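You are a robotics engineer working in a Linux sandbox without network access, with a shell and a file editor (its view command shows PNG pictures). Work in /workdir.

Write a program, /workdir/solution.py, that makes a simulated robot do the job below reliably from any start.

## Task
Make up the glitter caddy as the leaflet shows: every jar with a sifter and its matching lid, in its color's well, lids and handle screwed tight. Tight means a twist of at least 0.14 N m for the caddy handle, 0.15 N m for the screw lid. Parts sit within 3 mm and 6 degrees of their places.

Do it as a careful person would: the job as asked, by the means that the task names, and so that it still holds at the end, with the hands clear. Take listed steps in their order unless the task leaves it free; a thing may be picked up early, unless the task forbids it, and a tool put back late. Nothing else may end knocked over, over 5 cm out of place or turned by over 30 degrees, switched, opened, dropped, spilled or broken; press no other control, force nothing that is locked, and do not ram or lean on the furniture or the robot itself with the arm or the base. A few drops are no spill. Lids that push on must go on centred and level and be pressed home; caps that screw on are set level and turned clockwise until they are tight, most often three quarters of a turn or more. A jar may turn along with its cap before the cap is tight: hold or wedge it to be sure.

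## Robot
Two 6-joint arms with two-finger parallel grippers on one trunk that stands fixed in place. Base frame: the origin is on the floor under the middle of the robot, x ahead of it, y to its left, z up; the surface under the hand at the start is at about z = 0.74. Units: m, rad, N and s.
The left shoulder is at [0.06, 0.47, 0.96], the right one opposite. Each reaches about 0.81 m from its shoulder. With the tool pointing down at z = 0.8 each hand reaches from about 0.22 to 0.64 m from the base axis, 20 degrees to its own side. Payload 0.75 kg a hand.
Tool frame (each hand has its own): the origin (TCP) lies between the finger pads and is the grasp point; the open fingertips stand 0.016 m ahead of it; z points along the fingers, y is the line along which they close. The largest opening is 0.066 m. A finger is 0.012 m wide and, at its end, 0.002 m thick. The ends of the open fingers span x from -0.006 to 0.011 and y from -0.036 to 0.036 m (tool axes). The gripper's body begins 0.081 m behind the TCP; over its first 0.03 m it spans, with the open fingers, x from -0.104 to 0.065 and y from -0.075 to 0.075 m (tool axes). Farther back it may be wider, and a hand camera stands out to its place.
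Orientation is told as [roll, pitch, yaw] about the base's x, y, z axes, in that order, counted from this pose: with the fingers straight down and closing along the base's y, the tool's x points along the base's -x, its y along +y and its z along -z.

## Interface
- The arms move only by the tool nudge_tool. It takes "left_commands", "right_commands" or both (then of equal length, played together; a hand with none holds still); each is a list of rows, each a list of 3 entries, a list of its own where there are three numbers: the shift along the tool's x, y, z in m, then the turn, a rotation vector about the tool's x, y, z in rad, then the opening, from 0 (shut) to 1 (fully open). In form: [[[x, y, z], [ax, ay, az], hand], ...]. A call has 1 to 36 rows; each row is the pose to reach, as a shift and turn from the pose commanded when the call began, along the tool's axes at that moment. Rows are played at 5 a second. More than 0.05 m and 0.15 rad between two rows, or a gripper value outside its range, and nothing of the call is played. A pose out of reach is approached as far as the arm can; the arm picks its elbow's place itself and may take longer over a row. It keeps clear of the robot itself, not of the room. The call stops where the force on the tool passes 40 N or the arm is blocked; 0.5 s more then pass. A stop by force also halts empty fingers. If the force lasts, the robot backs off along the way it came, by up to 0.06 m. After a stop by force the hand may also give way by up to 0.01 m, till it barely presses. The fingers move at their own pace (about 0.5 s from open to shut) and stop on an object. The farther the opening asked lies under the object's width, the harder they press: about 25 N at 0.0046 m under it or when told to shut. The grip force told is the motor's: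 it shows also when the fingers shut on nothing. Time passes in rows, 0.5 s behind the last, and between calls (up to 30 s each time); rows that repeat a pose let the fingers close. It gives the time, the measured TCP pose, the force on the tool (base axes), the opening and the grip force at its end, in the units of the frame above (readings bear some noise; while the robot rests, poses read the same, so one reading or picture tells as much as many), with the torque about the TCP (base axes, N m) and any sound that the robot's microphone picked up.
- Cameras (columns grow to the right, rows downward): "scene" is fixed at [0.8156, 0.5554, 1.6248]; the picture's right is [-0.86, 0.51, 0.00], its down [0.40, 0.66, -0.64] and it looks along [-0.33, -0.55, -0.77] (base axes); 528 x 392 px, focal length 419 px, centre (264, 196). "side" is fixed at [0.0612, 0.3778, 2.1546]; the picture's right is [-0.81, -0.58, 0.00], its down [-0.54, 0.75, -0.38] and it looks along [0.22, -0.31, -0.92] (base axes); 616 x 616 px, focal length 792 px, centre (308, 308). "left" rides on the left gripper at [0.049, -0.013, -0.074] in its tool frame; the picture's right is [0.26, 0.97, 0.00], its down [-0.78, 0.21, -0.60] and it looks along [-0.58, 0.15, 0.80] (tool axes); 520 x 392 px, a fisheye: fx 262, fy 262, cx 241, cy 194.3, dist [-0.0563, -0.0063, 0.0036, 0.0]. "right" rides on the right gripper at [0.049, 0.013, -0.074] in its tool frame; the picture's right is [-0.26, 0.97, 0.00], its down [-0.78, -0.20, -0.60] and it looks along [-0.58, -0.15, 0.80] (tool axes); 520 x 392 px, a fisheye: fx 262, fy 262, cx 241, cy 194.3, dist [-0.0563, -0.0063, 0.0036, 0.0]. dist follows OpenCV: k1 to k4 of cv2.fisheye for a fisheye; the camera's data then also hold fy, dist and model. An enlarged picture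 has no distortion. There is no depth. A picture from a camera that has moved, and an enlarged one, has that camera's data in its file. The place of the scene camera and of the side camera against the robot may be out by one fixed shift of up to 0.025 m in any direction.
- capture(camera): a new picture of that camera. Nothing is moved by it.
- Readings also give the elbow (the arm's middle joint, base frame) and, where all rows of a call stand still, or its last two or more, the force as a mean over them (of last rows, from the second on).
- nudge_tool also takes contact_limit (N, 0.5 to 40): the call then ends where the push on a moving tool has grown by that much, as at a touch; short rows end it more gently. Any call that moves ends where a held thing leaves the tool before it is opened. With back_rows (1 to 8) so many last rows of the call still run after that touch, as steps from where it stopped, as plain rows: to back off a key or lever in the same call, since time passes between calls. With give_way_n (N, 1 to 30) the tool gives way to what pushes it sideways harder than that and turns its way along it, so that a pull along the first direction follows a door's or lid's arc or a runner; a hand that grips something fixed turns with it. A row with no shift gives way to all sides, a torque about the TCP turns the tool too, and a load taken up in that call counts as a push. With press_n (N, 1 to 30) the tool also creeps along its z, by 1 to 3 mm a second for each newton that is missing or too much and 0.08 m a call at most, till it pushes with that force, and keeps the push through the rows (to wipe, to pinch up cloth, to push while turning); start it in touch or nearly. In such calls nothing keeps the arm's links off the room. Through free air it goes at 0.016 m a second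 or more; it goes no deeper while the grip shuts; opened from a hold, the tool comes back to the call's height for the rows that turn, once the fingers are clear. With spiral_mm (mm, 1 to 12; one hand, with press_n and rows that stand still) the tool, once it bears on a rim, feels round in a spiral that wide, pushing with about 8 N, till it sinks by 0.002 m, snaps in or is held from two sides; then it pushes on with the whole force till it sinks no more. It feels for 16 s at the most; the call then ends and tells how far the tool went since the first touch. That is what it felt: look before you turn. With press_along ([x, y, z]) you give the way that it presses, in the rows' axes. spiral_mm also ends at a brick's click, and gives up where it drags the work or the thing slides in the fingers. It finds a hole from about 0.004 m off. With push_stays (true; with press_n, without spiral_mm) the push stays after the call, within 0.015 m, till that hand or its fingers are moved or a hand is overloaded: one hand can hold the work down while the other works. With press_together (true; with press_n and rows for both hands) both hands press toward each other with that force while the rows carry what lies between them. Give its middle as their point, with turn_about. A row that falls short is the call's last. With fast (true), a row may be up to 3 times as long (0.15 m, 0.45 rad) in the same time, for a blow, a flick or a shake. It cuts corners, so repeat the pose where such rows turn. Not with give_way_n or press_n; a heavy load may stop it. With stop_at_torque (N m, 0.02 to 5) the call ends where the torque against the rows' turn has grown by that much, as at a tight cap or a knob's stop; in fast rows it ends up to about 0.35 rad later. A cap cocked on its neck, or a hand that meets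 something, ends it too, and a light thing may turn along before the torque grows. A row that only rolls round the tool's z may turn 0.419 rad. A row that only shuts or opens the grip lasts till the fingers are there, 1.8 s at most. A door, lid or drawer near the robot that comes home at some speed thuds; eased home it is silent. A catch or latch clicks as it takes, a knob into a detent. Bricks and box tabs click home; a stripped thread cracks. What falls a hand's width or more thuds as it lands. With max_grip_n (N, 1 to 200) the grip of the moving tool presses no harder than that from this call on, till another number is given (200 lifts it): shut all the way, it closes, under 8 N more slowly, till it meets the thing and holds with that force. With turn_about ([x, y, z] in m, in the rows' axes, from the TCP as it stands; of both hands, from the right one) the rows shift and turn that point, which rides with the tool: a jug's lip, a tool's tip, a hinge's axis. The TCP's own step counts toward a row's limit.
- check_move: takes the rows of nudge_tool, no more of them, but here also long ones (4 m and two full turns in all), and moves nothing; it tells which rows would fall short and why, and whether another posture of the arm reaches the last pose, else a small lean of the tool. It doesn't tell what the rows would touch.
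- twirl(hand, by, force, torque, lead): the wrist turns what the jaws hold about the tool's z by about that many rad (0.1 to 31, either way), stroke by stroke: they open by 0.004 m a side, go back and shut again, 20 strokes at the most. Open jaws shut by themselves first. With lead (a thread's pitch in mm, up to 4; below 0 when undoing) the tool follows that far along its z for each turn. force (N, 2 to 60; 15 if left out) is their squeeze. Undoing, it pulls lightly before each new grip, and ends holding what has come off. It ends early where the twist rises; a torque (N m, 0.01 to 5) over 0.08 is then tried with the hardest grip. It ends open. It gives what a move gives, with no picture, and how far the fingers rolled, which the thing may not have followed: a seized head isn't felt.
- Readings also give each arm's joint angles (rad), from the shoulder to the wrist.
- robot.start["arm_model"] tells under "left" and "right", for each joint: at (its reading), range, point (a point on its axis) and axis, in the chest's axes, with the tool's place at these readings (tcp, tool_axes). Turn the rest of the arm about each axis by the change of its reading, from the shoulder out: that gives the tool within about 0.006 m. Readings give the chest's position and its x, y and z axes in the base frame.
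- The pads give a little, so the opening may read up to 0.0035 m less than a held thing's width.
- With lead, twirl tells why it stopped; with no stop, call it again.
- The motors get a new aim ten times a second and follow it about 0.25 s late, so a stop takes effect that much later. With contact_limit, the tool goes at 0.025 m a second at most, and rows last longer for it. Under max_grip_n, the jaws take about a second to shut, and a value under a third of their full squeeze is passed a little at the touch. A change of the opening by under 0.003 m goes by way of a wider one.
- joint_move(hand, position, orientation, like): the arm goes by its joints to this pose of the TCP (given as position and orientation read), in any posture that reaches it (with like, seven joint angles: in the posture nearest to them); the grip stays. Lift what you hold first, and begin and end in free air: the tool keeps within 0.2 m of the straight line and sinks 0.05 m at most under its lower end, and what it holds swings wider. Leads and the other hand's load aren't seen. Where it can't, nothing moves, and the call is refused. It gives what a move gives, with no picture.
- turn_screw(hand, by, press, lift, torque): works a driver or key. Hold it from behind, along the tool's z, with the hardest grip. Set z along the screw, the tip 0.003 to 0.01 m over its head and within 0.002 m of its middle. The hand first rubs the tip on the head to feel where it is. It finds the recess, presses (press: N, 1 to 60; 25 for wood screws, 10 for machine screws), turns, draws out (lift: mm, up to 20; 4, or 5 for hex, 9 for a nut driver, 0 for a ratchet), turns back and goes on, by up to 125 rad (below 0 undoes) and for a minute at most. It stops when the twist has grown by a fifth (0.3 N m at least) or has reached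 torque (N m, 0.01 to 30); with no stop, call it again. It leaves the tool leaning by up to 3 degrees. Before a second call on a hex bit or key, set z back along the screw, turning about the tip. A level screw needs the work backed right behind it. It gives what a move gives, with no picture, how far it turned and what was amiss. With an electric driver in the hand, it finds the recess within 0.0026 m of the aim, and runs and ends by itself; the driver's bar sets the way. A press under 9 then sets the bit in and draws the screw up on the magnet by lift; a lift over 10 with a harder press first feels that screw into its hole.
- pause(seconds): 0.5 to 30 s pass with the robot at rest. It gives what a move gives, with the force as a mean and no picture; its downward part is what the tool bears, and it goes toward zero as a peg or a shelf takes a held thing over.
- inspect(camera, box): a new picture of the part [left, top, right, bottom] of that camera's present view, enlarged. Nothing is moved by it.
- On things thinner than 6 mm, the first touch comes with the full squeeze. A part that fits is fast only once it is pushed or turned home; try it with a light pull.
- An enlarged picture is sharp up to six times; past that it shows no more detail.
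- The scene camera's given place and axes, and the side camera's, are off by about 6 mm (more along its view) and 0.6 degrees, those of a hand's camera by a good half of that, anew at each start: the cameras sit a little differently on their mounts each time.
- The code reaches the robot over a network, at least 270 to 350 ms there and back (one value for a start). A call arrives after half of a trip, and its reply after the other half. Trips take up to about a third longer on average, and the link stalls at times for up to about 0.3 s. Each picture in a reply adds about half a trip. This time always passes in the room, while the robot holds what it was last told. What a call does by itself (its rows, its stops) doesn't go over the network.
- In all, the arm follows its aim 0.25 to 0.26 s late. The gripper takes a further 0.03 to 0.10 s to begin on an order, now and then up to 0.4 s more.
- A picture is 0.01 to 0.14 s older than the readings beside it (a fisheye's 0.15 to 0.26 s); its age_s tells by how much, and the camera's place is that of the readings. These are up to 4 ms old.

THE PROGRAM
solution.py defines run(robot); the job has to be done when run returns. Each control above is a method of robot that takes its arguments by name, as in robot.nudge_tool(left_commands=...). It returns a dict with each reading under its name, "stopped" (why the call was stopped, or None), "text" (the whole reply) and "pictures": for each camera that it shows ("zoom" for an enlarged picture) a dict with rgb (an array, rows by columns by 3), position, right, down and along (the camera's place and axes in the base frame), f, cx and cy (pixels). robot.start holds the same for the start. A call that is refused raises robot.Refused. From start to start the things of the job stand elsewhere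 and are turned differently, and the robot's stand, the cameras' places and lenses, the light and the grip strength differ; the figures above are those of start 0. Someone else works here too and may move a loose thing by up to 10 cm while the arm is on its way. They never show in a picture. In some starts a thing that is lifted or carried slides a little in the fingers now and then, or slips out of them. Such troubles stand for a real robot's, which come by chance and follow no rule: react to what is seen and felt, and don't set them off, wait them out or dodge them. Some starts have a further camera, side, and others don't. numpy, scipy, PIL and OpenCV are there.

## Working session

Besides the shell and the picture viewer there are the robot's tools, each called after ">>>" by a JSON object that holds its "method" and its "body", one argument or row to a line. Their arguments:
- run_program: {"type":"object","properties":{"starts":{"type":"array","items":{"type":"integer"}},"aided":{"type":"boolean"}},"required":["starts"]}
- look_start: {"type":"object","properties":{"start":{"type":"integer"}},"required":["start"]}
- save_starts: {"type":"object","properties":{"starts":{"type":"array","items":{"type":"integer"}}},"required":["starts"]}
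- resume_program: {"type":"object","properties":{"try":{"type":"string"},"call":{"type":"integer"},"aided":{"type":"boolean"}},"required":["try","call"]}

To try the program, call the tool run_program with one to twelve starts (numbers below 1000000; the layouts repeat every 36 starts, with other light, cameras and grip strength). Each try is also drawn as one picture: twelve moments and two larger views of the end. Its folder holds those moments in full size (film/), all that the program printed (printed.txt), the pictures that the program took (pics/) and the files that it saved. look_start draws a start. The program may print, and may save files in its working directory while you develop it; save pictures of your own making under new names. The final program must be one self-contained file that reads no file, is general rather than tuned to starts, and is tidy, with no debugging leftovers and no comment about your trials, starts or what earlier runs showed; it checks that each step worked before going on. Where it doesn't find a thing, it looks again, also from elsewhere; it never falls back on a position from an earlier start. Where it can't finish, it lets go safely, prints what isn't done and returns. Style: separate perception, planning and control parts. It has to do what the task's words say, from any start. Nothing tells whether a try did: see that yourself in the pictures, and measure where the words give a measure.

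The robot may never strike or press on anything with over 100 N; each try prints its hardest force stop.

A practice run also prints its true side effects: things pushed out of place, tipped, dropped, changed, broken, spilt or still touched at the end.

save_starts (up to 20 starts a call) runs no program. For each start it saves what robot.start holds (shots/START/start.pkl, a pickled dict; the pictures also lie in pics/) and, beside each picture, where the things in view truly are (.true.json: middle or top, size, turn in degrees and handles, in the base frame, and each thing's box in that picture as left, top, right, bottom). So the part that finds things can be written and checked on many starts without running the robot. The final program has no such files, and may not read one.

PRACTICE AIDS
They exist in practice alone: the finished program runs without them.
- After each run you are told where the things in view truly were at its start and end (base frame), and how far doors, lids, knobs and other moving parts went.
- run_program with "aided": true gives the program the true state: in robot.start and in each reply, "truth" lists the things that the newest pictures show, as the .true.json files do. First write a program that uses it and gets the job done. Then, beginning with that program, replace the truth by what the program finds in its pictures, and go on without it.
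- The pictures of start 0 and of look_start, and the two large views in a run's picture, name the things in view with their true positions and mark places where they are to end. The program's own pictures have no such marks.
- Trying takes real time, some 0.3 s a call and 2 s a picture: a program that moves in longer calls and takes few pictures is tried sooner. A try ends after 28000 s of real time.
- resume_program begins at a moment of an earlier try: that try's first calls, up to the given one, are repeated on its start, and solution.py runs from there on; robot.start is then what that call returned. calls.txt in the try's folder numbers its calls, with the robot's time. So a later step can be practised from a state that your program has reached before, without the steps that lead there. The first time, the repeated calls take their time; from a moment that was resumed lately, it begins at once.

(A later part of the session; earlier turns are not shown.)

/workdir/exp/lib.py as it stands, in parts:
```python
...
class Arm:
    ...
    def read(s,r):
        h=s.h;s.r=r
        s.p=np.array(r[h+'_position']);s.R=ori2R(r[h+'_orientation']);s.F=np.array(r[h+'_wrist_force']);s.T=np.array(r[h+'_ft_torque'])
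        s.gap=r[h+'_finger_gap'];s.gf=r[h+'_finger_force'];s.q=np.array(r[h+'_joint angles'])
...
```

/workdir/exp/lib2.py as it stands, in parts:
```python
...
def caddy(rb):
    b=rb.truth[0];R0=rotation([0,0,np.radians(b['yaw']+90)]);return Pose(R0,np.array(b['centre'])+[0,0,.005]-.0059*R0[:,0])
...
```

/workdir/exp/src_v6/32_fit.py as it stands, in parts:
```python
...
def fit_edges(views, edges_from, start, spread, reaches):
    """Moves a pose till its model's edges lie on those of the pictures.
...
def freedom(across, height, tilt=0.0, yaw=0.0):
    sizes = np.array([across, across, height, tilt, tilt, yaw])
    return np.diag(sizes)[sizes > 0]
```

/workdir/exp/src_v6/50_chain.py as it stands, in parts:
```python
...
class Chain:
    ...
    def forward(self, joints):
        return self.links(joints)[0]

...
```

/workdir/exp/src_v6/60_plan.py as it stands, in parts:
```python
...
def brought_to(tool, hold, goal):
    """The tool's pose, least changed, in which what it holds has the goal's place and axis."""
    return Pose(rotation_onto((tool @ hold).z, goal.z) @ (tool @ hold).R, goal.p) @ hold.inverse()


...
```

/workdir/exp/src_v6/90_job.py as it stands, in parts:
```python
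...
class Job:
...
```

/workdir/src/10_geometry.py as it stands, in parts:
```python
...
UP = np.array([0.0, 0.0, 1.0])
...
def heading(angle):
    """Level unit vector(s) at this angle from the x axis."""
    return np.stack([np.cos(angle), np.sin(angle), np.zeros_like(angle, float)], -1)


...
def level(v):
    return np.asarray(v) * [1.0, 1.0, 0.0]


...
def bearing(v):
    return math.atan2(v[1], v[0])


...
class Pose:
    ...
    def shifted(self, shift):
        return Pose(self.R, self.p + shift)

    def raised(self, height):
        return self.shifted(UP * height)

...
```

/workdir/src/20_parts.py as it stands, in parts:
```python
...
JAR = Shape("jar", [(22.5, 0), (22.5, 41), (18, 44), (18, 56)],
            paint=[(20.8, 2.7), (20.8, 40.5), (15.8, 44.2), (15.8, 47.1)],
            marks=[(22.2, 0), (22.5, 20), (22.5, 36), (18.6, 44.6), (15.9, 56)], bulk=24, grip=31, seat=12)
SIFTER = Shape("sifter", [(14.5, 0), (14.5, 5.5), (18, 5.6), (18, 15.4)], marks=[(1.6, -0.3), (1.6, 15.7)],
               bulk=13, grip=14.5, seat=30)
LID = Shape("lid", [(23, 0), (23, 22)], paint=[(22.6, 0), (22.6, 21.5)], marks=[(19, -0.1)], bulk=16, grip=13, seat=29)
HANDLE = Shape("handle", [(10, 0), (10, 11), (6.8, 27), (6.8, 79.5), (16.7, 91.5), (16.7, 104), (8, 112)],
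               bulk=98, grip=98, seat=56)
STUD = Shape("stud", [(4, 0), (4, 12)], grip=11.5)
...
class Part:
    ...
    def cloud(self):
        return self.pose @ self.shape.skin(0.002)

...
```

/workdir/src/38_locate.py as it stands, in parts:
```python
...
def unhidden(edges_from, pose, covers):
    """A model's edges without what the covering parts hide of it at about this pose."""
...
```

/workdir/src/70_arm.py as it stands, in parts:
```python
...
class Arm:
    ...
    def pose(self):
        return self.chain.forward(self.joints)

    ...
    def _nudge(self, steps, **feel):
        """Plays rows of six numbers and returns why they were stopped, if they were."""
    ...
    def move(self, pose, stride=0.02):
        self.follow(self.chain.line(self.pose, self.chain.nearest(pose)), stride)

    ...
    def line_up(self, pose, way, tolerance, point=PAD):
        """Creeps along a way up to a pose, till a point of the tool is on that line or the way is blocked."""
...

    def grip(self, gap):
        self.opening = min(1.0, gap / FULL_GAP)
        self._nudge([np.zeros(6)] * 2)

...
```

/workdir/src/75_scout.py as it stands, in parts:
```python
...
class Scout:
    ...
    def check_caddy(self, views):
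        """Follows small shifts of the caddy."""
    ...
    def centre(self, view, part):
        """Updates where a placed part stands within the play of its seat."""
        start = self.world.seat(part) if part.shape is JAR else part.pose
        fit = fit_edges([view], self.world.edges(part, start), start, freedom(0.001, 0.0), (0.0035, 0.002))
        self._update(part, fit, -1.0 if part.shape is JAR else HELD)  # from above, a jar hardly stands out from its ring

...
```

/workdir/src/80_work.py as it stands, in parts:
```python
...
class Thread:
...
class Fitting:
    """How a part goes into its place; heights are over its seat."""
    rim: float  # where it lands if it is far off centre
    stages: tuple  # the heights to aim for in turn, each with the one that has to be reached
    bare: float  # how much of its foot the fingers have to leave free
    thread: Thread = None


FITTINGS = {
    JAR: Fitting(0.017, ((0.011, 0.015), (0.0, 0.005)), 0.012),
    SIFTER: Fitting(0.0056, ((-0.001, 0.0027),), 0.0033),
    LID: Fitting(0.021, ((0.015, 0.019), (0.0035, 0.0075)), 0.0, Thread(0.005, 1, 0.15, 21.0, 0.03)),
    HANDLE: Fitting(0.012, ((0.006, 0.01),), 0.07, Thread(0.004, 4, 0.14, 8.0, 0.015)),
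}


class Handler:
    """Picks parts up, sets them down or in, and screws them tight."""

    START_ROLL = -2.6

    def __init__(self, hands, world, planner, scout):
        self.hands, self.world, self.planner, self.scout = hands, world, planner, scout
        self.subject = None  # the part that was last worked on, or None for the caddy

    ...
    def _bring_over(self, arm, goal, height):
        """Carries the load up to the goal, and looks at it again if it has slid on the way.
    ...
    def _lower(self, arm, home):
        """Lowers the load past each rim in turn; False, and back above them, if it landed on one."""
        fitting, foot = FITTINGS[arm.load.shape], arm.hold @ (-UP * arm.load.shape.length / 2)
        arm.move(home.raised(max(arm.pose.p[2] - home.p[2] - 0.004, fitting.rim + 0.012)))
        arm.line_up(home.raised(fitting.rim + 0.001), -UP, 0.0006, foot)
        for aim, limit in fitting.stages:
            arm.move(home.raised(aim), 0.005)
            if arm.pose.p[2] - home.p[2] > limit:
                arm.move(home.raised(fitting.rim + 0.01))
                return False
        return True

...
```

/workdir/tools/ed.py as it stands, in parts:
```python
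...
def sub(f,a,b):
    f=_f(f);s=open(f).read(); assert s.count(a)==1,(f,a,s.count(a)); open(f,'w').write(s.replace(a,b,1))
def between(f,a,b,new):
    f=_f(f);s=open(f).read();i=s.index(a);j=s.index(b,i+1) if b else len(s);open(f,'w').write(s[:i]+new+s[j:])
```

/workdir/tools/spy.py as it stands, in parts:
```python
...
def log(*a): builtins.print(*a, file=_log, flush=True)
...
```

```bash
cd /workdir && cat src/20_parts.py src/37_caddy.py && cat exp/empty.py && cat tools/spy.py && cat tools/lidstat.py && cat build.sh tools/mark.sh
```

```text
# ======================================================================
# The parts
# ======================================================================

COLOURS = ("pink", "gold", "green", "blue", "purple")  # anticlockwise round the caddy

WELL_CIRCLE, WELL_RADIUS, WELL_DEPTH = 0.062, 0.024, 0.016
RING_RADIUS, RING_HEIGHT = 0.0315, 0.0005
CADDY_HEIGHT = 0.022
CADDY_RADIUS = 0.100


def well_centre(colour):
    """Middle of a well's mouth in the caddy's frame, whose origin is at the stud's root."""
    return WELL_CIRCLE * heading(2 * math.pi * COLOURS.index(colour) / 5)


def by_the_faces(hold):
    """Whether the fingers close along the axis of a part that has this pose in the tool's frame."""
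    return abs(hold.z[1]) > 0.7


class Shape:
    """A solid of revolution about z with its origin at half height, given in millimetres.

    body is its outer profile, paint that of what shows its colour and marks are further
    visible circles, all as (radius, height over the foot). Most of its colour is seen at
    the height bulk, the pads take it at the height grip, and in its place its middle
    stands at the height seat over the origin of what carries it."""

    def __init__(self, name, body, paint=None, marks=(), bulk=0, grip=0, seat=0):
        self.name = name
        self.length = body[-1][1] / 1000
        self.body, self.paint, self.marks = (np.reshape(profile, (-1, 2)) / 1000 - [0, self.length / 2]
                                             for profile in (body, paint or body, marks))
        self.radius = self.body[:, 0].max()
        self.waist = self.body[self.body[:, 0] == self.radius, 1].mean()
        self.bulk, self.grip = bulk / 1000 - self.length / 2, grip / 1000 - self.length / 2
        self.seat = seat / 1000

    def depth(self, axis):
        """How far its lowest point lies under its middle."""
        return float(np.max(self.body @ [norm(axis[:2]), -axis[2]]))

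    def width(self, hold):
        """How far apart the fingers stand when it has this pose in the tool's frame."""
        return self.length if by_the_faces(hold) else 2 * self.radius

    def penetration(self, points):
        """How far the deepest of some points, given in its own frame, lies inside it."""
        radii, heights = np.linalg.norm(points[:, :2], axis=1), points[:, 2]
        return float(np.max(np.minimum(np.interp(heights, *self.body.T[::-1]) - radii, self.length / 2 - np.abs(heights))))

    @cache
    def skin(self, spacing, ends=True):
        """Points all over its surface, with or without its two flat ends."""
        profile = np.r_[[[0, -self.length / 2]], self.body, [[0, self.length / 2]]] if ends else self.body
        section = np.concatenate([np.linspace(a, b, 2 + int(norm(b - a) / spacing))[1:] for a, b in zip(profile, profile[1:])])
        return np.concatenate([radius * circle(1 + int(2 * math.pi * radius / spacing)) + height * UP for radius, height in section])


JAR = Shape("jar", [(22.5, 0), (22.5, 41), (18, 44), (18, 56)],
            paint=[(20.8, 2.7), (20.8, 40.5), (15.8, 44.2), (15.8, 47.1)],
            marks=[(22.2, 0), (22.5, 20), (22.5, 36), (18.6, 44.6), (15.9, 56)], bulk=24, grip=31, seat=12)
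SIFTER = Shape("sifter", [(14.5, 0), (14.5, 5.5), (18, 5.6), (18, 15.4)], marks=[(1.6, -0.3), (1.6, 15.7)],
               bulk=13, grip=14.5, seat=30)
LID = Shape("lid", [(23, 0), (23, 22)], paint=[(22.6, 0), (22.6, 21.5)], marks=[(19, -0.1)], bulk=16, grip=13, seat=29)
HANDLE = Shape("handle", [(10, 0), (10, 11), (6.8, 27), (6.8, 79.5), (16.7, 91.5), (16.7, 104), (8, 112)],
               bulk=98, grip=98, seat=56)
STUD = Shape("stud", [(4, 0), (4, 12)], grip=11.5)
PETAL = Shape("petal", [(38, 0), (38, 22)])


@dataclass(eq=False)
class Part:
    shape: Shape
    paint: str
    well: str = None  # the colour of the well that it belongs to
    pose: Pose = None  # None while it has to be looked for
    placed: bool = False
    done: bool = False
    last_spot: np.ndarray = None

    def __str__(self):
        return f"{self.shape.name} for the {self.well} well" if self.well else self.shape.name

    @property
    def spot(self):
        return self.pose @ (UP * self.shape.bulk)

    @property
    def ends(self):
        return self.pose @ np.outer([-0.5, 0.5], UP * self.shape.length)

    @property
    def cloud(self):
        return self.pose @ self.shape.skin(0.002)

    @property
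    def whereabouts(self):
        return self.spot if self.pose else self.last_spot

    def lose(self):
        self.last_spot, self.pose, self.placed, self.done = self.whereabouts, None, False, False

    def edges(self, eye):
        return shape_edges(self.shape, self.paint, eye)


def find_caddy(view):
    """Looks for the five rings anywhere on the table."""
    grid = Grid.POINTS + UP * (MAT_TOP + CADDY_HEIGHT)
    pixels, disc = view.project(grid), np.float32(Grid.disc(0.029))
    levels = view.sample(view.levels, pixels)
    maps = [np.sqrt(np.abs(cv2.filter2D(np.minimum(paint_strength(colour, levels), 0.2) * view.shows(pixels), -1, disc)))
            for colour in COLOURS]
    options = []
    for yaw in np.radians(np.arange(0, 360, 5)):
        turn = rotation(UP * yaw)
        total = sum(np.roll(paint, np.rint(-(turn @ well_centre(colour))[:2] / Grid.CELL).astype(int), (0, 1))
                    for colour, paint in zip(COLOURS, maps)) * (grid[..., 0] < 0.72)
        options.append((total.max(), Pose(turn, grid[np.unravel_index(total.argmax(), total.shape)])))
    rough = max(options, key=lambda option: option[0])[1]
    return fit_edges([view], ring_edges, rough, freedom(0.02, 0.02, 0.15, 0.15), (0.016, 0.012, 0.008, 0.005, 0.003, 0.002))


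exec(open('/workdir/tools/ev.py').read())
R=[]
for run in ('050_start757','050_start758','050_start765','047_start380','048_start723'):
    E=events(run)
    for e in E:
        if e['load'] is None or e['load']>4 or e['n']>600: continue
        v,W=state(e);lid=W.parts[e['load']];jar,sif=W.under(lid)
        if not W.over_caddy(lid.pose.p) or not jar.placed: continue
        sp=W.seat(sif);h=lid.pose.shifted(-lid.pose.z*.034)
        a=fit_edges([v],W.edges(sif,sp),sp,freedom(.002,0),(.005,.0035,.002))
        c=fit_edges([v],unhidden(jar.edges,h,[lid]),h,freedom(.001,.001,.02),(.0035,.002))
        R.append((a.support,c.support))
        if a.support<.62 or c.support>.45: print(run,e['n'],lid.paint,e['who'][-1],'sifter %.2f L%.0f hanging %.2f L%.0f'%(a.support,a.length*1e3,c.support,c.length*1e3))
print(len(R),np.percentile(R,[5,50,95],axis=0))


# ---------------- development wrapper (not part of the solution) ----------------
import builtins, pickle, time, traceback
np.set_printoptions(precision=1, suppress=True, linewidth=200)
_log = open('log.txt', 'w'); _events = []; _moves = []
def log(*a): builtins.print(*a, file=_log, flush=True)
def _ps(P): return 'None' if P is None else '%s ax%s' % (np.round(P.p * 1000, 1), np.round(np.degrees(np.arcsin(np.clip(P.z[:2], -1, 1))), 1) if abs(P.z[2]) > .8 else np.round(P.z * 10, 1))
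class Spy:
    def __init__(s, robot): s.rb = robot; s.start = robot.start; s.Refused = robot.Refused; s.truth = robot.start.get('truth'); s.n = 0; s.t = 0
    def __getattr__(s, name):
        def f(**k):
            s.n += 1
            try: r = getattr(s.rb, name)(**k)
            except s.Refused as e: log(' #%d REFUSED' % s.n, name, e); raise
            if r.get('truth'): s.truth = r['truth']
            h = k.get('hand') or ('left' if 'left_commands' in k else 'right' if 'right_commands' in k else None)
            o = {a[:5]: round(b, 2) for a, b in k.items() if a not in ('left_commands', 'right_commands', 'position', 'orientation', 'like', 'hand', 'camera', 'box')}
            if h and h + '_position' in r:
                s.t = r['time_s']
                ex = [l[:150] for l in r['text'].split('\n') if not l.startswith(('left_', 'right_', 'chest', 'time_s', 'left joints', 'right joints', 'stopped', 'stops so far'))]
                a = _job.hands.arms[h]; m = a.chain.inverse(Pose(Rotation.from_euler('xyz', r[h + '_orientation']).as_matrix() @ TOOL_DOWN, r[h + '_position']))
                _moves.append((s.n, h, name, len(k.get(h + '_commands', [])), a.motors, a.command, m, bool(o), a.load and a.load.shape.name, [f.name for f in traceback.extract_stack() if f.name != 'g'][-7:-3]))
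                log('  #%d' % s.n, name[:5], h[0], len(k.get(h + '_commands', [])), o or '', 't%.0f' % r['time_s'], np.round(a.chain.forward(m + a.eye.offsets).p * 1000, 1), 'q6 %.2f' % m[5], 'F', np.round(r[h + '_wrist_force']).astype(int), 'Tz %.2f' % r[h + '_ft_torque'][2], 'gap %.1f/%.0f' % (r[h + '_finger_gap'] * 1000, r[h + '_finger_force']), (r['stopped'] or '')[:130], ex or '')
            return r
        return f
def _true(shape, p):
    if not _spy.truth or p is None: return ''
    c = [t for t in _spy.truth if shape in t['name']]
    if not c: return ''
    t = min(c, key=lambda t: norm(_G[0] @ np.array(t['centre']) - p))
    if shape == 'lid' and norm(_G[0] @ np.array(t['centre']) - p) > .04: return ''
    return 'TRUE d%s tilt %s yaw %s' % (np.round((_G[0] @ np.array(t['centre']) - p) * 1000, 1), t['tilt'], t['yaw'])
def _true_caddy():
    b = [t for t in _spy.truth if 'base' in t['name']][0]; R0 = rotation([0, 0, np.radians(b['yaw'] + 90)]); return Pose(R0, np.array(b['centre']) + [0, 0, .005] - .0059 * R0[:, 0])
_G = [Pose()]
def _wrap(owner, name, before=None, after=None):
    f = owner[name] if isinstance(owner, dict) else getattr(owner, name)
    def g(*a, **k):
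        if before: before(*a, **k)
        r = f(*a, **k)
        if after: after(r, *a, **k)
        return r
    if isinstance(owner, dict): owner[name] = g
    else: setattr(owner, name, g)
def _raw(P): return None if P is None else (P.R, P.p)
def _zoomed(v, arm, *a):
    W = _job.world
    _events.append(dict(n=_spy.n, who=[f.name for f in traceback.extract_stack() if f.name not in ('g', '_zoomed')][-3:], cam=_raw(v.pose), cast=v.cast, tool=_raw(arm.pose), side=arm.side, motors=v.motors, load=W.parts.index(arm.load) if arm.load else None, hold=_raw(arm.hold), caddy=_raw(W.caddy), parts=[(_raw(p.pose), p.placed, p.well) for p in W.parts], truth=_spy.truth, G=_raw(_G[0]), gap=arm.gap))
    log('  #%d zoom' % _spy.n, _events[-1]['who'][-2:])
def _calibrated(r, eyes, S):
    log('CAL', _ps(r[0]), 'misses', np.array(r[1]) * 1000, *[e.errors * np.r_[[57.3] * 6, [1000] * 3, [57.3] * 3] for e in eyes])
def _stock(r, s, views):
    W = _job.world
    if _spy.truth:
        A, B = [], []
        for p in W.loose:
            c = [np.array(t['centre']) for t in _spy.truth if p.shape.name in t['name'] and norm(t['centre'] - p.pose.p) < .02]
            if c and p.shape is not HANDLE: A.append(c[0]); B.append(p.pose.p)
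        if len(A) > 5:
            A, B = np.array(A), np.array(B); a, b = A - A.mean(0), B - B.mean(0)
            R = rotation(UP * math.atan2(np.sum(np.cross(a, b)[:, 2]), np.sum(a[:, :2] * b[:, :2]))); _G[0] = Pose(R, level(B.mean(0) - R @ A.mean(0)))
    for p in W.parts:
        if not p.placed: log('STOCK', p.paint, p.shape.name, _ps(p.pose), _true(p.shape.name, p.pose and p.pose.p))
    pickle.dump(dict(clutter=np.float16(W.clutter), margin=np.float16(W.mat.margin), openness=np.float16(W.mat.openness)), open('map%d.pkl' % _spy.n, 'wb'))
_last = [None]
def _near(r, *a): _last[0] = r
def _sup(): return 'sup %.2f vis %.2f' % (_last[0].support, _last[0].visible)
_wrap(Arm, 'zoom', after=_zoomed)
_wrap(globals(), 'calibrate', after=_calibrated)
_wrap(globals(), 'fit_near', after=_near)
_wrap(Scout, '_take_stock', after=_stock)
_wrap(Scout, 'look_round', after=lambda r, s, a, p, *k: [log('ROUND', q.paint, q.shape.name, _ps(q.pose), _true(q.shape.name, q.pose and q.pose.p)) for q in s.world.parts if not q.placed and (not q.pose or q.last_spot is not None and norm(q.pose.p - p) < .25)])
_wrap(Scout, 'spot', after=lambda r, s, a, p: log(' spot', _sup(), _ps(p.pose), _true(p.shape.name, p.pose and p.pose.p)))
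_wrap(Scout, 'check_hold', after=lambda r, s, a, *v: log(' hold', _sup(), 'grip pt', np.round(a.hold @ (UP * a.load.shape.grip) * 1000, 1), 'ax', np.degrees([math.atan2(-a.hold.z[0], -a.hold.z[2]), a.hold.z[1]]), _ps(a.load.pose), _true(a.load.shape.name, a.load.pose.p)))
_wrap(World, 'move_caddy', before=lambda w, P: log(' caddy', _sup() if _last[0] else '', 'step', w.caddy.step_to(P)[[0, 1, 2, 5]] * [1e3, 1e3, 1e3, 57.3], 'TRUE d%s' % (P.step_to(_G[0] @ _true_caddy())[[0, 1, 2, 5]] * [1e3, 1e3, 1e3, 57.3]) if _spy.truth else ''))
_wrap(Scout, 'centre', after=lambda r, s, v, p, *w: log(' centre', p.shape.name, _sup(), 'off seat', (p.pose.p - s.world.seat(p).p) * 1000, _true(p.shape.name, p.pose.p)))
_wrap(Scout, 'measure', after=lambda r, s, v, p: log(' measure', p.shape.name, _sup(), _ps(s.world.seat(p).inverse() @ p.pose), _true(p.shape.name, p.pose.p)))
_wrap(Arm, 'line_up', after=lambda r, a, P, way, tol, point=PAD: log(' lined', (a.pose @ point - P @ point) * 1000))
_wrap(Planner, 'transfer', after=lambda T, s, p, *k: T and log('PICK t%.0f' % _spy.t, p.paint, p, _ps(p.pose), T.grasp.side, 'cost %.1f/%.1f slant %.0f gap %.0f' % (T.grasp.cost, T.cost, np.degrees(T.grasp.slant), T.grasp.gap * 1000), 'seat' if T.seats else _ps(T.goal)))
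_wrap(globals(), 'fit_loose', after=lambda r, p, v, *a: log('  # loose', p.paint, p.shape.name, '%.2f vis %.1f' % (r.support, r.visible), _ps(r.pose)))
_wrap(Handler, 'insert', after=lambda r, h, a: log(' inserted', (a.load.pose.p - h.world.seat(a.load).p) * 1000, _true(a.load.shape.name, a.load.pose.p)))
_wrap(Handler, 'drag_caddy', before=lambda h, s: log('DRAG', s * 1000))
_setbacks = []
def _sb(s, *a): Exception.__init__(s, *a); _setbacks.append(a[0]); log('SETBACK #%d' % _spy.n, *a, _sup() if _last[0] else '')
Setback.__init__ = _sb
def _made(r, j, robot):
    global _job; _job = j
_wrap(Job, '__init__', after=_made)
import os, zlib
_big = {}; _goal = [0]
class _P(pickle.Pickler):
    def persistent_id(s, o):
        if isinstance(o, Spy): return ('robot', '')
        if isinstance(o, Shape): return ('glob', o.name.upper())
        if isinstance(o, type) and globals().get(o.__name__) is o and o.__module__ == Pose.__module__: return ('glob', o.__name__)
        if isinstance(o, np.ndarray) and o.size > 50000:
            key = 'big%08x.npz' % zlib.crc32(o.tobytes())
            if not os.path.exists(key): np.savez_compressed(key, a=o)
            return ('big', key)
class _U(pickle.Unpickler):
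    def persistent_load(s, k): return _spy if k[0] == 'robot' else globals()[k[1]] if k[0] == 'glob' else np.load(s.folder + '/' + k[1])['a']
def _checkpoint(j, subject, step, *a):
    log('STEP #%d' % _spy.n, step.__name__ if step.__name__ != 'g' else '', subject)
    if _goal[0] and sum(p.placed for p in j.world.parts) >= _goal[0]: raise Setback('enough')
    with open('state%d.pkl' % _spy.n, 'wb') as f: _P(f).dump((j, _raw(_G[0])))
_wrap(Job, '_attempt', before=_checkpoint)
_sequence = Planner.sequence
def _kept(s):
    if not hasattr(s, 'kept'): s.kept = _sequence(s)
    return s.kept
Planner.sequence = _kept
_run = run
def run(robot):
    global _spy, _job; _spy = Spy(robot); t = time.process_time()
    if robot.start.get('time_s', 1) > 0 or 'arm_model' not in robot.start:
        now = robot.pause(seconds=.5)['time_s']
        folder, n, _ = min([l.split() for l in open('/workdir/resume.txt')], key=lambda l: abs(float(l[2]) - now)); folder = '/workdir/runs/' + folder
        u = _U(open('%s/state%s.pkl' % (folder, n), 'rb')); u.folder = folder; _job, G = u.load(); _G[0] = Pose(*G); _spy.n = int(n)
        Job.__init__ = lambda s, robot: setattr(s, '__dict__', _job.__dict__); _job.tries.clear(); _goal[0] = sum(p.placed for p in _job.world.parts) + 1
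    if os.path.exists('/workdir/hook.py') and _goal[0]: exec(open('/workdir/hook.py').read(), globals())
    if os.path.exists('/workdir/inject.py') and not _goal[0]: exec(open('/workdir/inject.py').read(), globals())
    try: _run(_spy)
    except Exception: log(traceback.format_exc()); builtins.print(traceback.format_exc()[-500:])
    pickle.dump(_events, open('events.pkl', 'wb')); pickle.dump(_moves, open('moves.pkl', 'wb'))
    builtins.print('done %d/16, calls %d, pictures %d, cpu %.0f s, setbacks %d' % (sum(p.done for p in _job.world.parts), _spy.n, len(_events), time.process_time() - t, len(_setbacks)))
import re,glob,sys,numpy as np
np.set_printoptions(precision=1,suppress=True,linewidth=200)
num=lambda s:np.array(list(map(float,re.findall(r'-?\d+\.?\d*',s))))
ok=[]
for f in sorted(g for p in sys.argv[2:] for g in glob.glob('/workdir/runs/%s_*/log.txt'%p)):
    L=open(f).read().split('\n');kind=None
    for i,l in enumerate(L):
        if l.startswith('PICK'): kind=l.split()[3];col=l.split()[2]
        if l.startswith(' hold'): g=num(l[l.index('grip pt'):l.index(' ax ')]);ax=num(l[l.index(' ax '):])[:2]
        if l.startswith(' centre') and kind==sys.argv[1]:
            j=next(k for k in range(i,len(L)) if L[k].startswith((' lined','SETB')))
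            if L[j].startswith('SETB'): continue
            pos=lambda s:num(s[s.index('['):s.index(']')])
            home=pos(L[j-1])-num(L[j]);home[2]-=22 if kind=='lid' else 6.6
            r=home[:2]-[60,-470];r/=np.linalg.norm(r);M=np.array([[*r,0],[-r[1],r[0],0],[0,0,1]])
            rows=[]
            k=j+1
            while 'nudge' in L[k] and len(rows)<3: rows.append(M@(pos(L[k])-home));k+=1
            good=L[k].startswith(' inserted')
            if good: ok.append(np.r_[rows[0],rows[-1]])
            else: print(f[14:-8],L[j+1].split()[0],col,'reach %.0f'%np.linalg.norm(home[:2]-[60,-470]),'sifter off',(M@num(l[l.index('off seat'):])[:3])[:2],'ax',ax,*rows)
ok=np.array(ok);print(len(ok),ok.mean(0),ok.std(0),np.sort(ok[:,-1]))
#!/bin/sh
cd /workdir; cat src/*.py > solution.py; [ "$1" = final ] || cat tools/spy.py >> solution.py; python -m py_compile solution.py
#!/bin/sh
cd /workdir; t=$(awk -v n=$2 '$1=="#"n||$1==n||$1==n":"' runs/$1/calls.txt | grep -o "[0-9]*\.[0-9]*" | head -1); echo "$1 $2 $t" | tee resume.txt
```

```bash
cd /workdir && python tools/lidstat.py lid 047 048 050; awk '/^STEP #492/{f=1} f{print; n++} n>75{exit}' runs/050_start757/log.txt | cut -c1-190
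```

```text
047_start365 #562 green reach 500 sifter off [ 0.3 -0.4] ax [0.7 0. ] [ 1.  -0.3 19.8] [-4.  -0.9 25.8] [-17.   19.3  30.9]
047_start380 #505 gold reach 563 sifter off [0.2 0.6] ax [ 0.1 -0.1] [-0.7  0.3 14.9] [-0.3  0.2  8.2] [-3.6 -0.7 26.3]
047_start384 #564 green reach 495 sifter off [-0.2  1.4] ax [ 0.8 -0.3] [-0.9 -0.7 14.9] [1.8 0.9 8.8] [-3.3 -0.2 27. ]
047_start391 #547 purple reach 478 sifter off [0.1 0.8] ax [ 0.  -0.2] [ 1.7 -0.1 19.3] [-1.3  0.3 28. ] [-17.7  17.8  30.5]
047_start392 #457 pink reach 547 sifter off [-0.2 -1.2] ax [ 0.9 -0.1] [-1.4  0.4 14. ] [ 1.9 -0.2 10.2] [-1.4 -0.5 28.6]
048_start723 #555 green reach 513 sifter off [0.6 1.1] ax [-0.7  0.1] [-0.3 -0.9 15.4] [ 1.7 -0.1  9.7] [-2.8 -0.1 26.7]
050_start757 #470 pink reach 554 sifter off [ 0.1 -1. ] ax [ 1.4 -0.8] [ 0.2  0.4 16.3] [ 2.   0.7 10.5] [-1.9  0.1 27.1]
050_start757 #512 pink reach 554 sifter off [-0.6 -0.9] ax [-0.9 -0.3] [-1.7  0.4 13.1] [2.9 1.  9.8] [-2.2 -0.4 26.1]
050_start758 #388 purple reach 540 sifter off [-0.5  0.4] ax [ 2.9 -0.5] [ 0.6  1.5 14.8] [ 2.3 -1.2 10.2] [-0.5  0.  31.1]
050_start758 #395 purple reach 540 sifter off [-0.8 -1.3] ax [ 1.6 -0.7] [-1.3 -1.7 12.5] [ 2.2  1.3 10. ] [-0.6 -0.3 28. ]
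050_start758 #402 purple reach 541 sifter off [-0.8 -1.5] ax [ 1.9 -0.5] [-1.1 -1.3 13.5] [ 1.6  0.6 10.5] [-1.8  0.  28. ]
050_start758 #412 purple reach 541 sifter off [-0.5 -1.5] ax [ 1.5 -0.8] [ 1.   0.7 19.1] [-2.5  0.  27.4] [-21.4  19.9  29.3]
050_start758 #465 green reach 525 sifter off [0.1 1.3] ax [-0.2  0.2] [ 0.8  1.6 17.8] [0.4 0.4 9.2] [-1.7 -0.2 27.9]
050_start765 #373 gold reach 565 sifter off [-0.3 -0.7] ax [0.2 0.1] [ 1.2 -0.3 16. ] [ 1.3 -0.2  8.7] [-1.2  0.1 28.6]
050_start765 #382 gold reach 566 sifter off [ 0.  -0.9] ax [ 1.9 -0. ] [ 0.4 -0.3 14.9] [ 2.4 -0.   9. ] [-1.1  1.7 28. ]
050_start765 #395 gold reach 564 sifter off [-0.4 -0.3] ax [-0.8 -0.1] [ 2.7 -0.4 18.5] [ 3.8  0.1 17.6] [-2.   0.8 25.6]
050_start765 #404 gold reach 566 sifter off [0.2 0.1] ax [ 1.4 -0.3] [-0.3  0.2 14.3] [1.3 0.5 8.1] [-1.7 -0.  27.9]
050_start765 #417 gold reach 563 sifter off [-0.2  0.6] ax [ 0.5 -0.3] [ 2.7 -0.2 17.8] [ 2.3  0.8 10.3] [-1.6 -0.9 26.8]
050_start765 #521 pink reach 549 sifter off [-0.5  0.5] ax [0.1 0.4] [ 0.4 -0.7 19.3] [-2.   0.7 27.3] [-19.3  15.6  28.3]
050_start765 #573 green reach 510 sifter off [-0.9 -2. ] ax [0.6 0. ] [-2.3  0.1 12.4] [1.  0.1 9.5] [-2.6  0.2 26. ]
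81 [ 0.1  0.  15.3  0.1 -0.1  4.3] [0.7 0.5 1.2 0.7 0.5 1. ] [2.6 2.8 2.8 2.9 2.9 3.  3.1 3.2 3.2 3.2 3.2 3.3 3.3 3.3 3.4 3.5 3.5 3.5 3.5 3.5 3.6 3.6 3.6 3.7 3.7 3.8 3.8 3.8 3.8 3.9 4.  4.  4.  4.  4.  4.  4.  4.  4.1 4.1 4.1 4.2 4.2 4.2 4.2 4.3 4.3 4.3 4.3
 4.3 4.4 4.4 4.5 4.5 4.5 4.5 4.5 4.5 4.5 4.6 4.7 4.8 4.8 4.9 4.9 5.  5.2 5.2 5.2 5.3 5.4 5.4 5.8 6.2 6.3 6.4 6.5 6.6 6.9 7.  7. ]
STEP #492 transfer lid for the pink well
PICK t899 pink lid for the pink well [ 547.7 -267.3  759.9] ax[-1.   0.4] right cost 0.0/0.0 slant 0 gap 64 seat
  #493 nudge r 13  t903 [ 537.5 -284.9  836.6] q6 -0.63 F [2 0 4] Tz -0.01 gap 66.0/0  
  #494 zoom ['pick', 'spot']
 spot sup 0.76 vis 0.75 [ 547.1 -266.7  759.2] ax[-0.3  0.7] 
  #495 nudge r 4  t905 [ 546.  -269.   805.6] q6 -0.61 F [-10  -5   0] Tz 0.07 gap 66.0/0  
  #496 nudge r 4  t907 [ 546.7 -265.9  779.9] q6 -0.60 F [ 0 -1  2] Tz 0.06 gap 66.0/0  
 lined [-0.3  0.6  8.7]
  #497 nudge r 4  t909 [ 547.  -266.1  771.2] q6 -0.60 F [1 1 3] Tz 0.02 gap 66.0/0  
  #498 nudge r 2  t910 [ 547.4 -266.8  770.1] q6 -0.60 F [4 2 5] Tz 0.04 gap 43.2/29  
  #499 nudge r 6  t912 [ 545.  -267.9  825.2] q6 -0.60 F [ 0  0 -3] Tz 0.02 gap 43.2/29  
  #500 zoom ['pick', 'check_hold']
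 hold sup 0.96 vis 0.51 grip pt [-0.3  0.2  9.9] ax [-0.9 -0.2] [ 545.  -267.5  813.3] ax[-0.   0.1] 
  #501 nudge r 17  t917 [ 476.9 -133.1  898.3] q6 -2.32 F [-8 -6  0] Tz 0.02 gap 43.2/29  
  #502 nudge r 4  t919 [ 474.1 -124.2  859.8] q6 -2.41 F [1 1 3] Tz 0.00 gap 43.2/30  
  #503 zoom ['insert', '_bring_over']
 hold sup 0.85 vis 0.65 grip pt [0.4 0.1 8.8] ax [-0.9 -0.3] [ 475.1 -124.5  848.4] ax[-0.2 -0.2] 
 caddy sup 0.85 vis 0.74 step [ 0.1 -0.8  0.   0.1] 
 centre sifter sup 0.85 vis 0.74 off seat [ 0.1 -1.1  0. ] 
  #504 nudge r 4  t921 [ 500.2 -135.7  853.9] q6 -2.46 F [-10  -8   0] Tz -0.06 gap 43.2/29  
  #505 nudge r 2  t922 [ 504.3 -133.7  852. ] q6 -2.46 F [2 1 2] Tz -0.02 gap 43.2/28  
  #506 nudge r 3  t924 [ 502.6 -135.2  850.5] q6 -2.46 F [1 0 1] Tz -0.02 gap 43.2/29  
  #507 nudge r 3  t925 [ 501.3 -135.9  846.2] q6 -2.45 F [-1  0  1] Tz 0.01 gap 43.2/29  
  #508 nudge r 2  t926 [ 500.9 -135.9  845.2] q6 -2.46 F [-7 -6  0] Tz 0.01 gap 43.2/29  
  #509 nudge r 2  t928 [ 501.3 -136.3  843.9] q6 -2.46 F [-8 -6  2] Tz -0.01 gap 43.2/29  
  #510 nudge r 2  t929 [ 502.6 -134.6  843.9] q6 -2.46 F [-8 -6  1] Tz 0.03 gap 43.2/28  
  #511 nudge r 2  t930 [ 502.5 -134.6  843.2] q6 -2.46 F [1 0 0] Tz 0.01 gap 43.2/29  
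 lined [ 0.6  0.5 -0.3]
  #512 nudge r 5  t932 [ 500.3 -135.8  834.6] q6 -2.45 F [-7 -6  1] Tz 0.03 gap 43.2/29  
  #513 nudge r 5  t934 [ 503.6 -132.5  831.3] q6 -2.46 F [2 2 8] Tz 0.03 gap 43.2/29  
  #514 nudge r 5  t935 [ 500.4 -136.7  847.6] q6 -2.46 F [ 3  2 -6] Tz -0.03 gap 43.2/29  
  #515 nudge r 6  t938 [ 472.5 -125.7  856.8] q6 -2.41 F [-1 -2  2] Tz -0.04 gap 43.2/29  
  #516 zoom ['insert', '_bring_over']
 hold sup 0.83 vis 0.66 grip pt [0.2 0.2 8.5] ax [ 1.9 -0.4] [ 473.2 -126.1  846.2] ax[-2.8  0.6] 
 caddy sup 0.85 vis 0.72 step [-0.8 -0.9  0.  -0.7] 
SETBACK #516 the sifter for the pink well isn't where it was sup 0.85 vis 0.72
STEP #516 _recover lid for the pink well
  #517 nudge r 4  t940 [ 471.6 -127.2  871.4] q6 -2.41 F [ 1  2 -5] Tz -0.02 gap 43.2/29  
  #518 zoom ['clear', 'check_hold']
 hold sup 0.85 vis 0.71 grip pt [0.1 0.2 9.5] ax [-0.6 -0.7] [ 471.7 -127.7  860.2] ax[0.3 1.2] 
  #519 nudge r 9  t943 [ 523.7 -254.3  819.7] q6 -2.41 F [1 0 9] Tz -0.03 gap 43.2/29  
  #520 zoom ['put_down', '_bring_over']
 hold sup 0.88 vis 0.61 grip pt [0.2 0.3 8.8] ax [ 0.1 -0.8] [ 524.5 -254.7  808.7] ax[-1.1  0.2] 
  #521 nudge r 5  t946 [ 563.5 -270.2  808.1] q6 -2.45 F [ 0 -2 20] Tz -0.04 gap 43.2/28  
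  #522 nudge r 9  t949 [ 549.5 -267.6  771.6] q6 -2.47 F [ 2 -2  8] Tz 0.03 gap 43.2/29  
  #523 nudge r 2  t950 [ 541.3 -260.9  764.3] q6 -2.48 F [0 0 2] Tz -0.04 gap 56.1/0  
  #524 nudge r 6  t952 [ 539.1 -262.8  819.5] q6 -2.47 F [ 0  0 -5] Tz -0.05 gap 56.1/0  
  #525 zoom ['put_down', 'spot']
SETBACK #525 the lid for the pink well isn't where it was sup 0.29 vis 0.86
STEP #525 _recover lid for the pink well
  #526 nudge r 16  t957 [ 447.  -145.5  947.4] q6 -0.25 F [ 3  3 -4] Tz -0.03 gap 66.0/0  
  #527 nudge r 4  t958 [ 432.7 -134.2  954.4] q6 0.04 F [ 2  2 -3] Tz 0.03 gap 66.0/0  
  #528 zoom ['find_caddy_again', 'look']
 caddy sup 0.85 vis 1.00 step [ 0.2  0.9  0.  -0.1] 
  #529 nudge r 8  t962 [ 513.9 -339.8  936.2] q6 -1.05 F [11  2  0] Tz 0.08 gap 66.0/0  
  #530 zoom ['_views_round', 'look']
  #531 nudge r 9  t965 [ 536.3 -266.7  954.9] q6 0.05 F [-12  -5  -3] Tz -0.01 gap 66.0/0  
  #532 zoom ['_views_round', 'look']
  #533 nudge r 9  t968 [ 478.3 -229.3  935.9] q6 1.14 F [9 6 0] Tz -0.04 gap 66.0/0  
  #534 zoom ['_views_round', 'look']
  # loose pink lid 0.70 vis 2.8 [ 558.  -269.4  771.7] ax[ 9.8 -2.2 -0.1]
  # loose pink lid 0.46 vis 2.7 [ 523.3 -261.9  773.5] ax[-3.8 -6.8  6.3]
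  # loose pink lid 0.69 vis 2.8 [ 558.2 -269.5  771.6] ax[ 9.7 -2.4 -0. ]
  # loose pink lid 0.50 vis 2.0 [ 498.1 -143.9  788.8] ax[-1.3 -7.9  6. ]
  # loose pink lid 0.48 vis 2.0 [ 498.1 -143.7  787.4] ax[0. 0.]
  # loose white sifter 0.29 vis 1.6 [ 737.  -264.9  757. ] ax[-4.6  6.9  5.6]
  # loose white sifter 0.00 vis 0.0 [ 678. -105.  785.] ax[0. 0.]
  # loose white sifter 0.00 vis 0.0 [807. 486. 785.] ax[0. 0.]
  # loose white sifter 0.47 vis 1.5 [ 721.2 -205.2  755.7] ax[7.8 0.5 6.2]
  # loose white sifter 0.24 vis 0.7 [725.7 -89.4 754.6] ax[-5.9 -3.   7.5]
  # loose white sifter 0.30 vis 2.0 [ 512.6 -124.4  796.1] ax[4.8 6.8 5.5]
  # loose white sifter 0.00 vis 0.0 [ 366. -105.  762.] ax[0. 0.]
  # loose white sifter 0.30 vis 2.9 [ 523.9 -127.5  775.5] ax[6.8 2.5 6.9]
  # loose white sifter 0.21 vis 1.0 [ 430.5 -139.7  774.1] ax[24.2  3.1]
  # loose white sifter 0.29 vis 2.0 [ 510.8 -123.6  795.9] ax[4.4 6.9 5.7]
ROUND pink lid [ 558.  -269.4  771.7] ax[ 9.8 -2.2 -0.1] 
```

```bash
cd /workdir && cp -r src exp/src_v7 && cat tools/ed.py && for r in 050_start758 050_start765; do grep -n "^STEP" runs/$r/log.txt | grep -i "lid\|handle" | head -12; done; for f in runs/04[78]_*/log.txt runs/050_*/log.txt; do awk '/^PICK.*handle/{f=1} f&&/insert., ._bring_over/{n++} f&&/^ inserted/{print FILENAME, n, $0; exit}' $f; done; cat src/10_geometry.py | sed -n 1,60p
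```

```text
import glob as _g
def _f(f): return '/workdir/'+f if '.' in f else _g.glob('/workdir/src/'+f+'*')[0]
def sub(f,a,b):
    f=_f(f);s=open(f).read(); assert s.count(a)==1,(f,a,s.count(a)); open(f,'w').write(s.replace(a,b,1))
def between(f,a,b,new):
    f=_f(f);s=open(f).read();i=s.index(a);j=s.index(b,i+1) if b else len(s);open(f,'w').write(s[:i]+new+s[j:])
474:STEP #305 transfer lid for the blue well
515:STEP #334 tighten lid for the blue well
549:STEP #361 transfer lid for the purple well
641:STEP #425 tighten lid for the purple well
674:STEP #451 transfer lid for the green well
719:STEP #482 tighten lid for the green well
742:STEP #500 transfer lid for the pink well
776:STEP #524 tighten lid for the pink well
794:STEP #537 transfer lid for the gold well
820:STEP #555 transfer lid for the gold well
845:STEP #573 transfer lid for the gold well
875:STEP #593 tighten lid for the gold well
558:STEP #351 transfer lid for the gold well
664:STEP #428 _recover lid for the gold well
696:STEP #443 transfer lid for the gold well
729:STEP #466 tighten lid for the gold well
778:STEP #506 transfer lid for the pink well
820:STEP #534 tighten lid for the pink well
839:STEP #548 transfer lid for the green well
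892:STEP #587 tighten lid for the green well
926:STEP #614 transfer lid for the purple well
967:STEP #643 tighten lid for the purple well
1003:STEP #672 transfer lid for the blue well
1035:STEP #695 transfer lid for the blue well
runs/047_start365/log.txt 1  inserted [ 0.1 -0.3  7.5] 
runs/047_start378/log.txt 1  inserted [-0.1 -0.   5.9] 
runs/047_start380/log.txt 1  inserted [0.2 0.2 5.7] 
runs/047_start384/log.txt 1  inserted [ 0.9 -0.7  1.3] 
runs/047_start391/log.txt 1  inserted [1.4 0.8 7. ] 
runs/047_start392/log.txt 3  inserted [0.5 0.3 5.4] 
runs/048_start720/log.txt 2  inserted [-0.4 -0.2  6. ] 
runs/048_start723/log.txt 1  inserted [-0.3 -0.5  6.4] 
runs/048_start724/log.txt 4  inserted [0.6 0.4 6. ] 
runs/048_start733/log.txt 1  inserted [0.1 0.6 4.3] 
runs/048_start753/log.txt 1  inserted [-0.6 -0.1  7.1] 
runs/050_start758/log.txt 1  inserted [0.4 1.5 6.4] 
runs/050_start762/log.txt 1  inserted [1.6 0.5 6.1] 
runs/050_start763/log.txt 1  inserted [-0.9 -0.8  6.2] 
runs/050_start764/log.txt 1  inserted [ 0.4 -0.3  5.9] 
runs/050_start765/log.txt 1  inserted [-1.3 -0.5  4.9] 
# ======================================================================
# Geometry
# ======================================================================

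UP = np.array([0.0, 0.0, 1.0])
TOOL_DOWN = np.diag([-1.0, 1.0, -1.0])


def norm(v):
    return float(np.linalg.norm(v))


def unit(v):
    v = np.asarray(v, float)
    return v / np.maximum(np.linalg.norm(v, axis=-1, keepdims=True), 1e-12)


def angle_between(a, b):
    return math.acos(min(1.0, max(-1.0, float(unit(a) @ unit(b)))))


def heading(angle):
    """Level unit vector(s) at this angle from the x axis."""
    return np.stack([np.cos(angle), np.sin(angle), np.zeros_like(angle, float)], -1)


def circle(count):
    return heading(np.arange(count) * 2 * math.pi / count)


def level(v):
    return np.asarray(v) * [1.0, 1.0, 0.0]


def leaning(tilt, direction):
    return math.cos(tilt) * UP + math.sin(tilt) * unit(direction)


def bearing(v):
    return math.atan2(v[1], v[0])


def rotation(vector):
    return cv2.Rodrigues(np.asarray(vector, float))[0]


def rotation_vector(matrix):
    return Rotation.from_matrix(matrix).as_rotvec()


def rotation_onto(a, b):
    """The smallest rotation that turns direction a into direction b."""
    axis = np.cross(a, b)
    if norm(axis) < 1e-9:
        axis = np.cross(a, [0.6, 0.8, 0.0])
    return rotation(unit(axis) * angle_between(a, b))


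class Pose:
    """A rigid transform with rotation R and position p."""
```

```bash
cd /workdir && cat > /tmp/e.py <<'EOF'
exec(open('/workdir/tools/ed.py').read())
sub('80_','''    stages: tuple  # the heights to aim for in turn, each with the one that has to be reached
''','''    stages: tuple  # the heights to aim for in turn, each with the one that has to be reached and the play to jiggle in
''')
between('80_','FITTINGS = {','class Handler','''FITTINGS = {
    JAR: Fitting(0.017, ((0.011, 0.015, 0.0), (0.0, 0.005, 0.0)), 0.012),
    SIFTER: Fitting(0.0056, ((-0.001, 0.0027, 0.0),), 0.0033),
    LID: Fitting(0.021, ((0.015, 0.019, 0.0), (0.0035, 0.0075, 0.005)), 0.0, Thread(0.005, 1, 0.15, 21.0, 0.03)),
    HANDLE: Fitting(0.012, ((0.006, 0.01, 0.0),), 0.07, Thread(0.004, 4, 0.14, 8.0, 0.015)),
}


''')
sub('80_','''        for aim, limit in fitting.stages:
            arm.move(home.raised(aim), 0.005)
            if arm.pose.p[2] - home.p[2] > limit:
''','''        for aim, limit, play in fitting.stages:
            arm.move(home.raised(aim), 0.005)
            if not arm.jiggle_down(home.p[2] + limit, play):
''')
sub('70_','''    def grip(self, gap):
''','''    def jiggle_down(self, height, play):
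        """Goes to and fro, keeping up its push on the load, till the hand sinks under a height; True if it does."""
        for way in heading(bearing(self.chain.shoulder - self.pose.p) + np.radians([0, 90, 45, -45])):
            if play and self.pose.p[2] > height:
                step = np.r_[play * way @ self.chain.forward(self.command).R, np.zeros(3)]
                self._nudge(np.outer(np.sin(np.linspace(0, 2 * math.pi, 13)[1:]), step))
        return self.pose.p[2] <= height

    def grip(self, gap):
''')
EOF
python /tmp/e.py && cat > hook.py <<'EOF'
Job.wind_up = lambda s: None
def _insert(self, arm):
    world, part = self.world, arm.load
    fitting, under = FITTINGS[part.shape], world.under(part)
    top = max([other.cloud[:, 2].max() for other in world.parts if other.placed] + [world.caddy.p[2] + STUD.length])
    for k in range(10):
        seat = world.seat(part)
        view, tool = self._bring_over(arm, seat, top + 0.014 + part.shape.length / 2 - seat.p[2])
        h = part.pose.shifted(-part.pose.z * .034)
        log('TEST hanging', fit_edges([view], unhidden(under[0].edges, h, [part]), h, freedom(.001, .001, .02), (.0035, .002)).support)
        self.scout.check_caddy([view]); self.scout.centre(view, under[-1])
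        home = brought_to(tool, arm.hold, world.seat(part).shifted(0.6 * level(under[-1].pose.p - under[0].pose.p)))
        foot = arm.hold @ (-UP * part.shape.length / 2)
        arm.move(home.raised(max(arm.pose.p[2] - home.p[2] - 0.004, fitting.rim + 0.012)))
        arm.line_up(home.raised(fitting.rim + 0.001), -UP, 0.0006, foot)
        arm.move(home.raised(.015), .005)
        if arm.pose.p[2] - home.p[2] < .019:
            off = 0.003 * heading(bearing(arm.chain.shoulder - home.p) + k * 2.4)
            arm.move(home.raised(.013).shifted(off), .005)
            arm.move(home.raised(.0035).shifted(off * .6), .005)
            z0, n0 = arm.pose.p[2] - home.p[2], _spy.n
            ok = arm.jiggle_down(home.p[2] + .0075, .005)
            log('TEST', k, 'landed %.1f' % (z0 * 1e3), 'jiggles', _spy.n - n0, ok, (arm.pose.p - home.p) * 1e3)
            arm._nudge([np.eye(6)[5] * a for a in (0, 0, -.1, -.2, -.3, -.4)], press_n=6.0)
        arm.move(home.raised(fitting.rim + 0.01))
    raise KeyError('end')
Handler.insert = _insert
EOF
./build.sh && tools/mark.sh 050_start758 361
```

```text
050_start758 361 693.2
```

>>> {"method": "resume_program", "body": {
  "try": "050_start758",
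  "call": 361
}}

```text
start 758: the program ran to its end; ended at 3297 s after 827 calls; force stops 0; side effects: none; picture: runs/051_start758/film.png
truly, at the start (base frame, m): caddy base middle [0.502, 0.011, 0.765], turned 100.0 degrees; sifter middle [0.58, 0.373, 0.756], turned 78.0 degrees; sealed glitter jar middle [0.475, 0.305, 0.776], turned -1.0 degrees; sifter middle [0.538, 0.194, 0.756], turned 125.0 degrees; sealed glitter jar middle [0.328, 0.178, 0.776], turned -64.0 degrees; sifter middle [0.341, 0.101, 0.756], turned 8.0 degrees; sealed glitter jar middle [0.375, 0.429, 0.776], turned -102.0 degrees; sifter middle [0.275, -0.097, 0.752], turned -19.0 degrees; sealed glitter jar middle [0.549, 0.277, 0.776], turned 96.0 degrees; sifter middle [0.478, -0.355, 0.756], turned -11.0 degrees; sealed glitter jar middle [0.316, 0.291, 0.776], turned -147.0 degrees; caddy handle middle [0.585, -0.206, 0.804], turned -2.0 degrees; screw lid middle [0.304, -0.197, 0.759], turned -91.0 degrees; screw lid middle [0.678, -0.254, 0.751], turned 163.0 degrees; screw lid middle [0.457, -0.251, 0.759], turned 124.0 degrees; screw lid middle [0.516, -0.441, 0.756], turned -22.0 degrees
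truly, at the end (base frame, m): caddy base middle [0.359, -0.149, 0.765], turned 132.0 degrees; sifter middle [0.316, -0.186, 0.812], turned 24.0 degrees; sealed glitter jar middle [0.317, -0.187, 0.782], turned -39.0 degrees; sifter middle [0.376, -0.084, 0.812], turned 105.0 degrees; sealed glitter jar middle [0.391, -0.202, 0.782], turned -151.0 degrees; sifter middle [0.309, -0.249, 0.8], turned 109.0 degrees; sealed glitter jar middle [0.424, -0.138, 0.782], turned 125.0 degrees; sifter middle [0.391, -0.202, 0.812], turned 5.0 degrees; sealed glitter jar middle [0.376, -0.083, 0.782], turned 76.0 degrees; sifter middle [0.423, -0.138, 0.812], turned 52.0 degrees; sealed glitter jar middle [0.332, -0.243, 0.782], turned -70.0 degrees; caddy handle middle [0.585, -0.206, 0.804], turned -2.0 degrees; screw lid middle [0.29, -0.247, 0.759], turned -100.0 degrees; screw lid middle [0.678, -0.254, 0.751], turned 163.0 degrees; screw lid middle [0.505, -0.387, 0.759], turned -41.0 degrees; screw lid middle [0.376, -0.083, 0.811], turned 99.0 degrees
Stopped: too many tries with the sifter for the purple well. Not done: lid for the pink well, lid for the gold well, lid for the green well, lid for the purple well, sifter for the purple well, handle
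done 10/16, calls 1187, pictures 377, cpu 1641 s, setbacks 14
```

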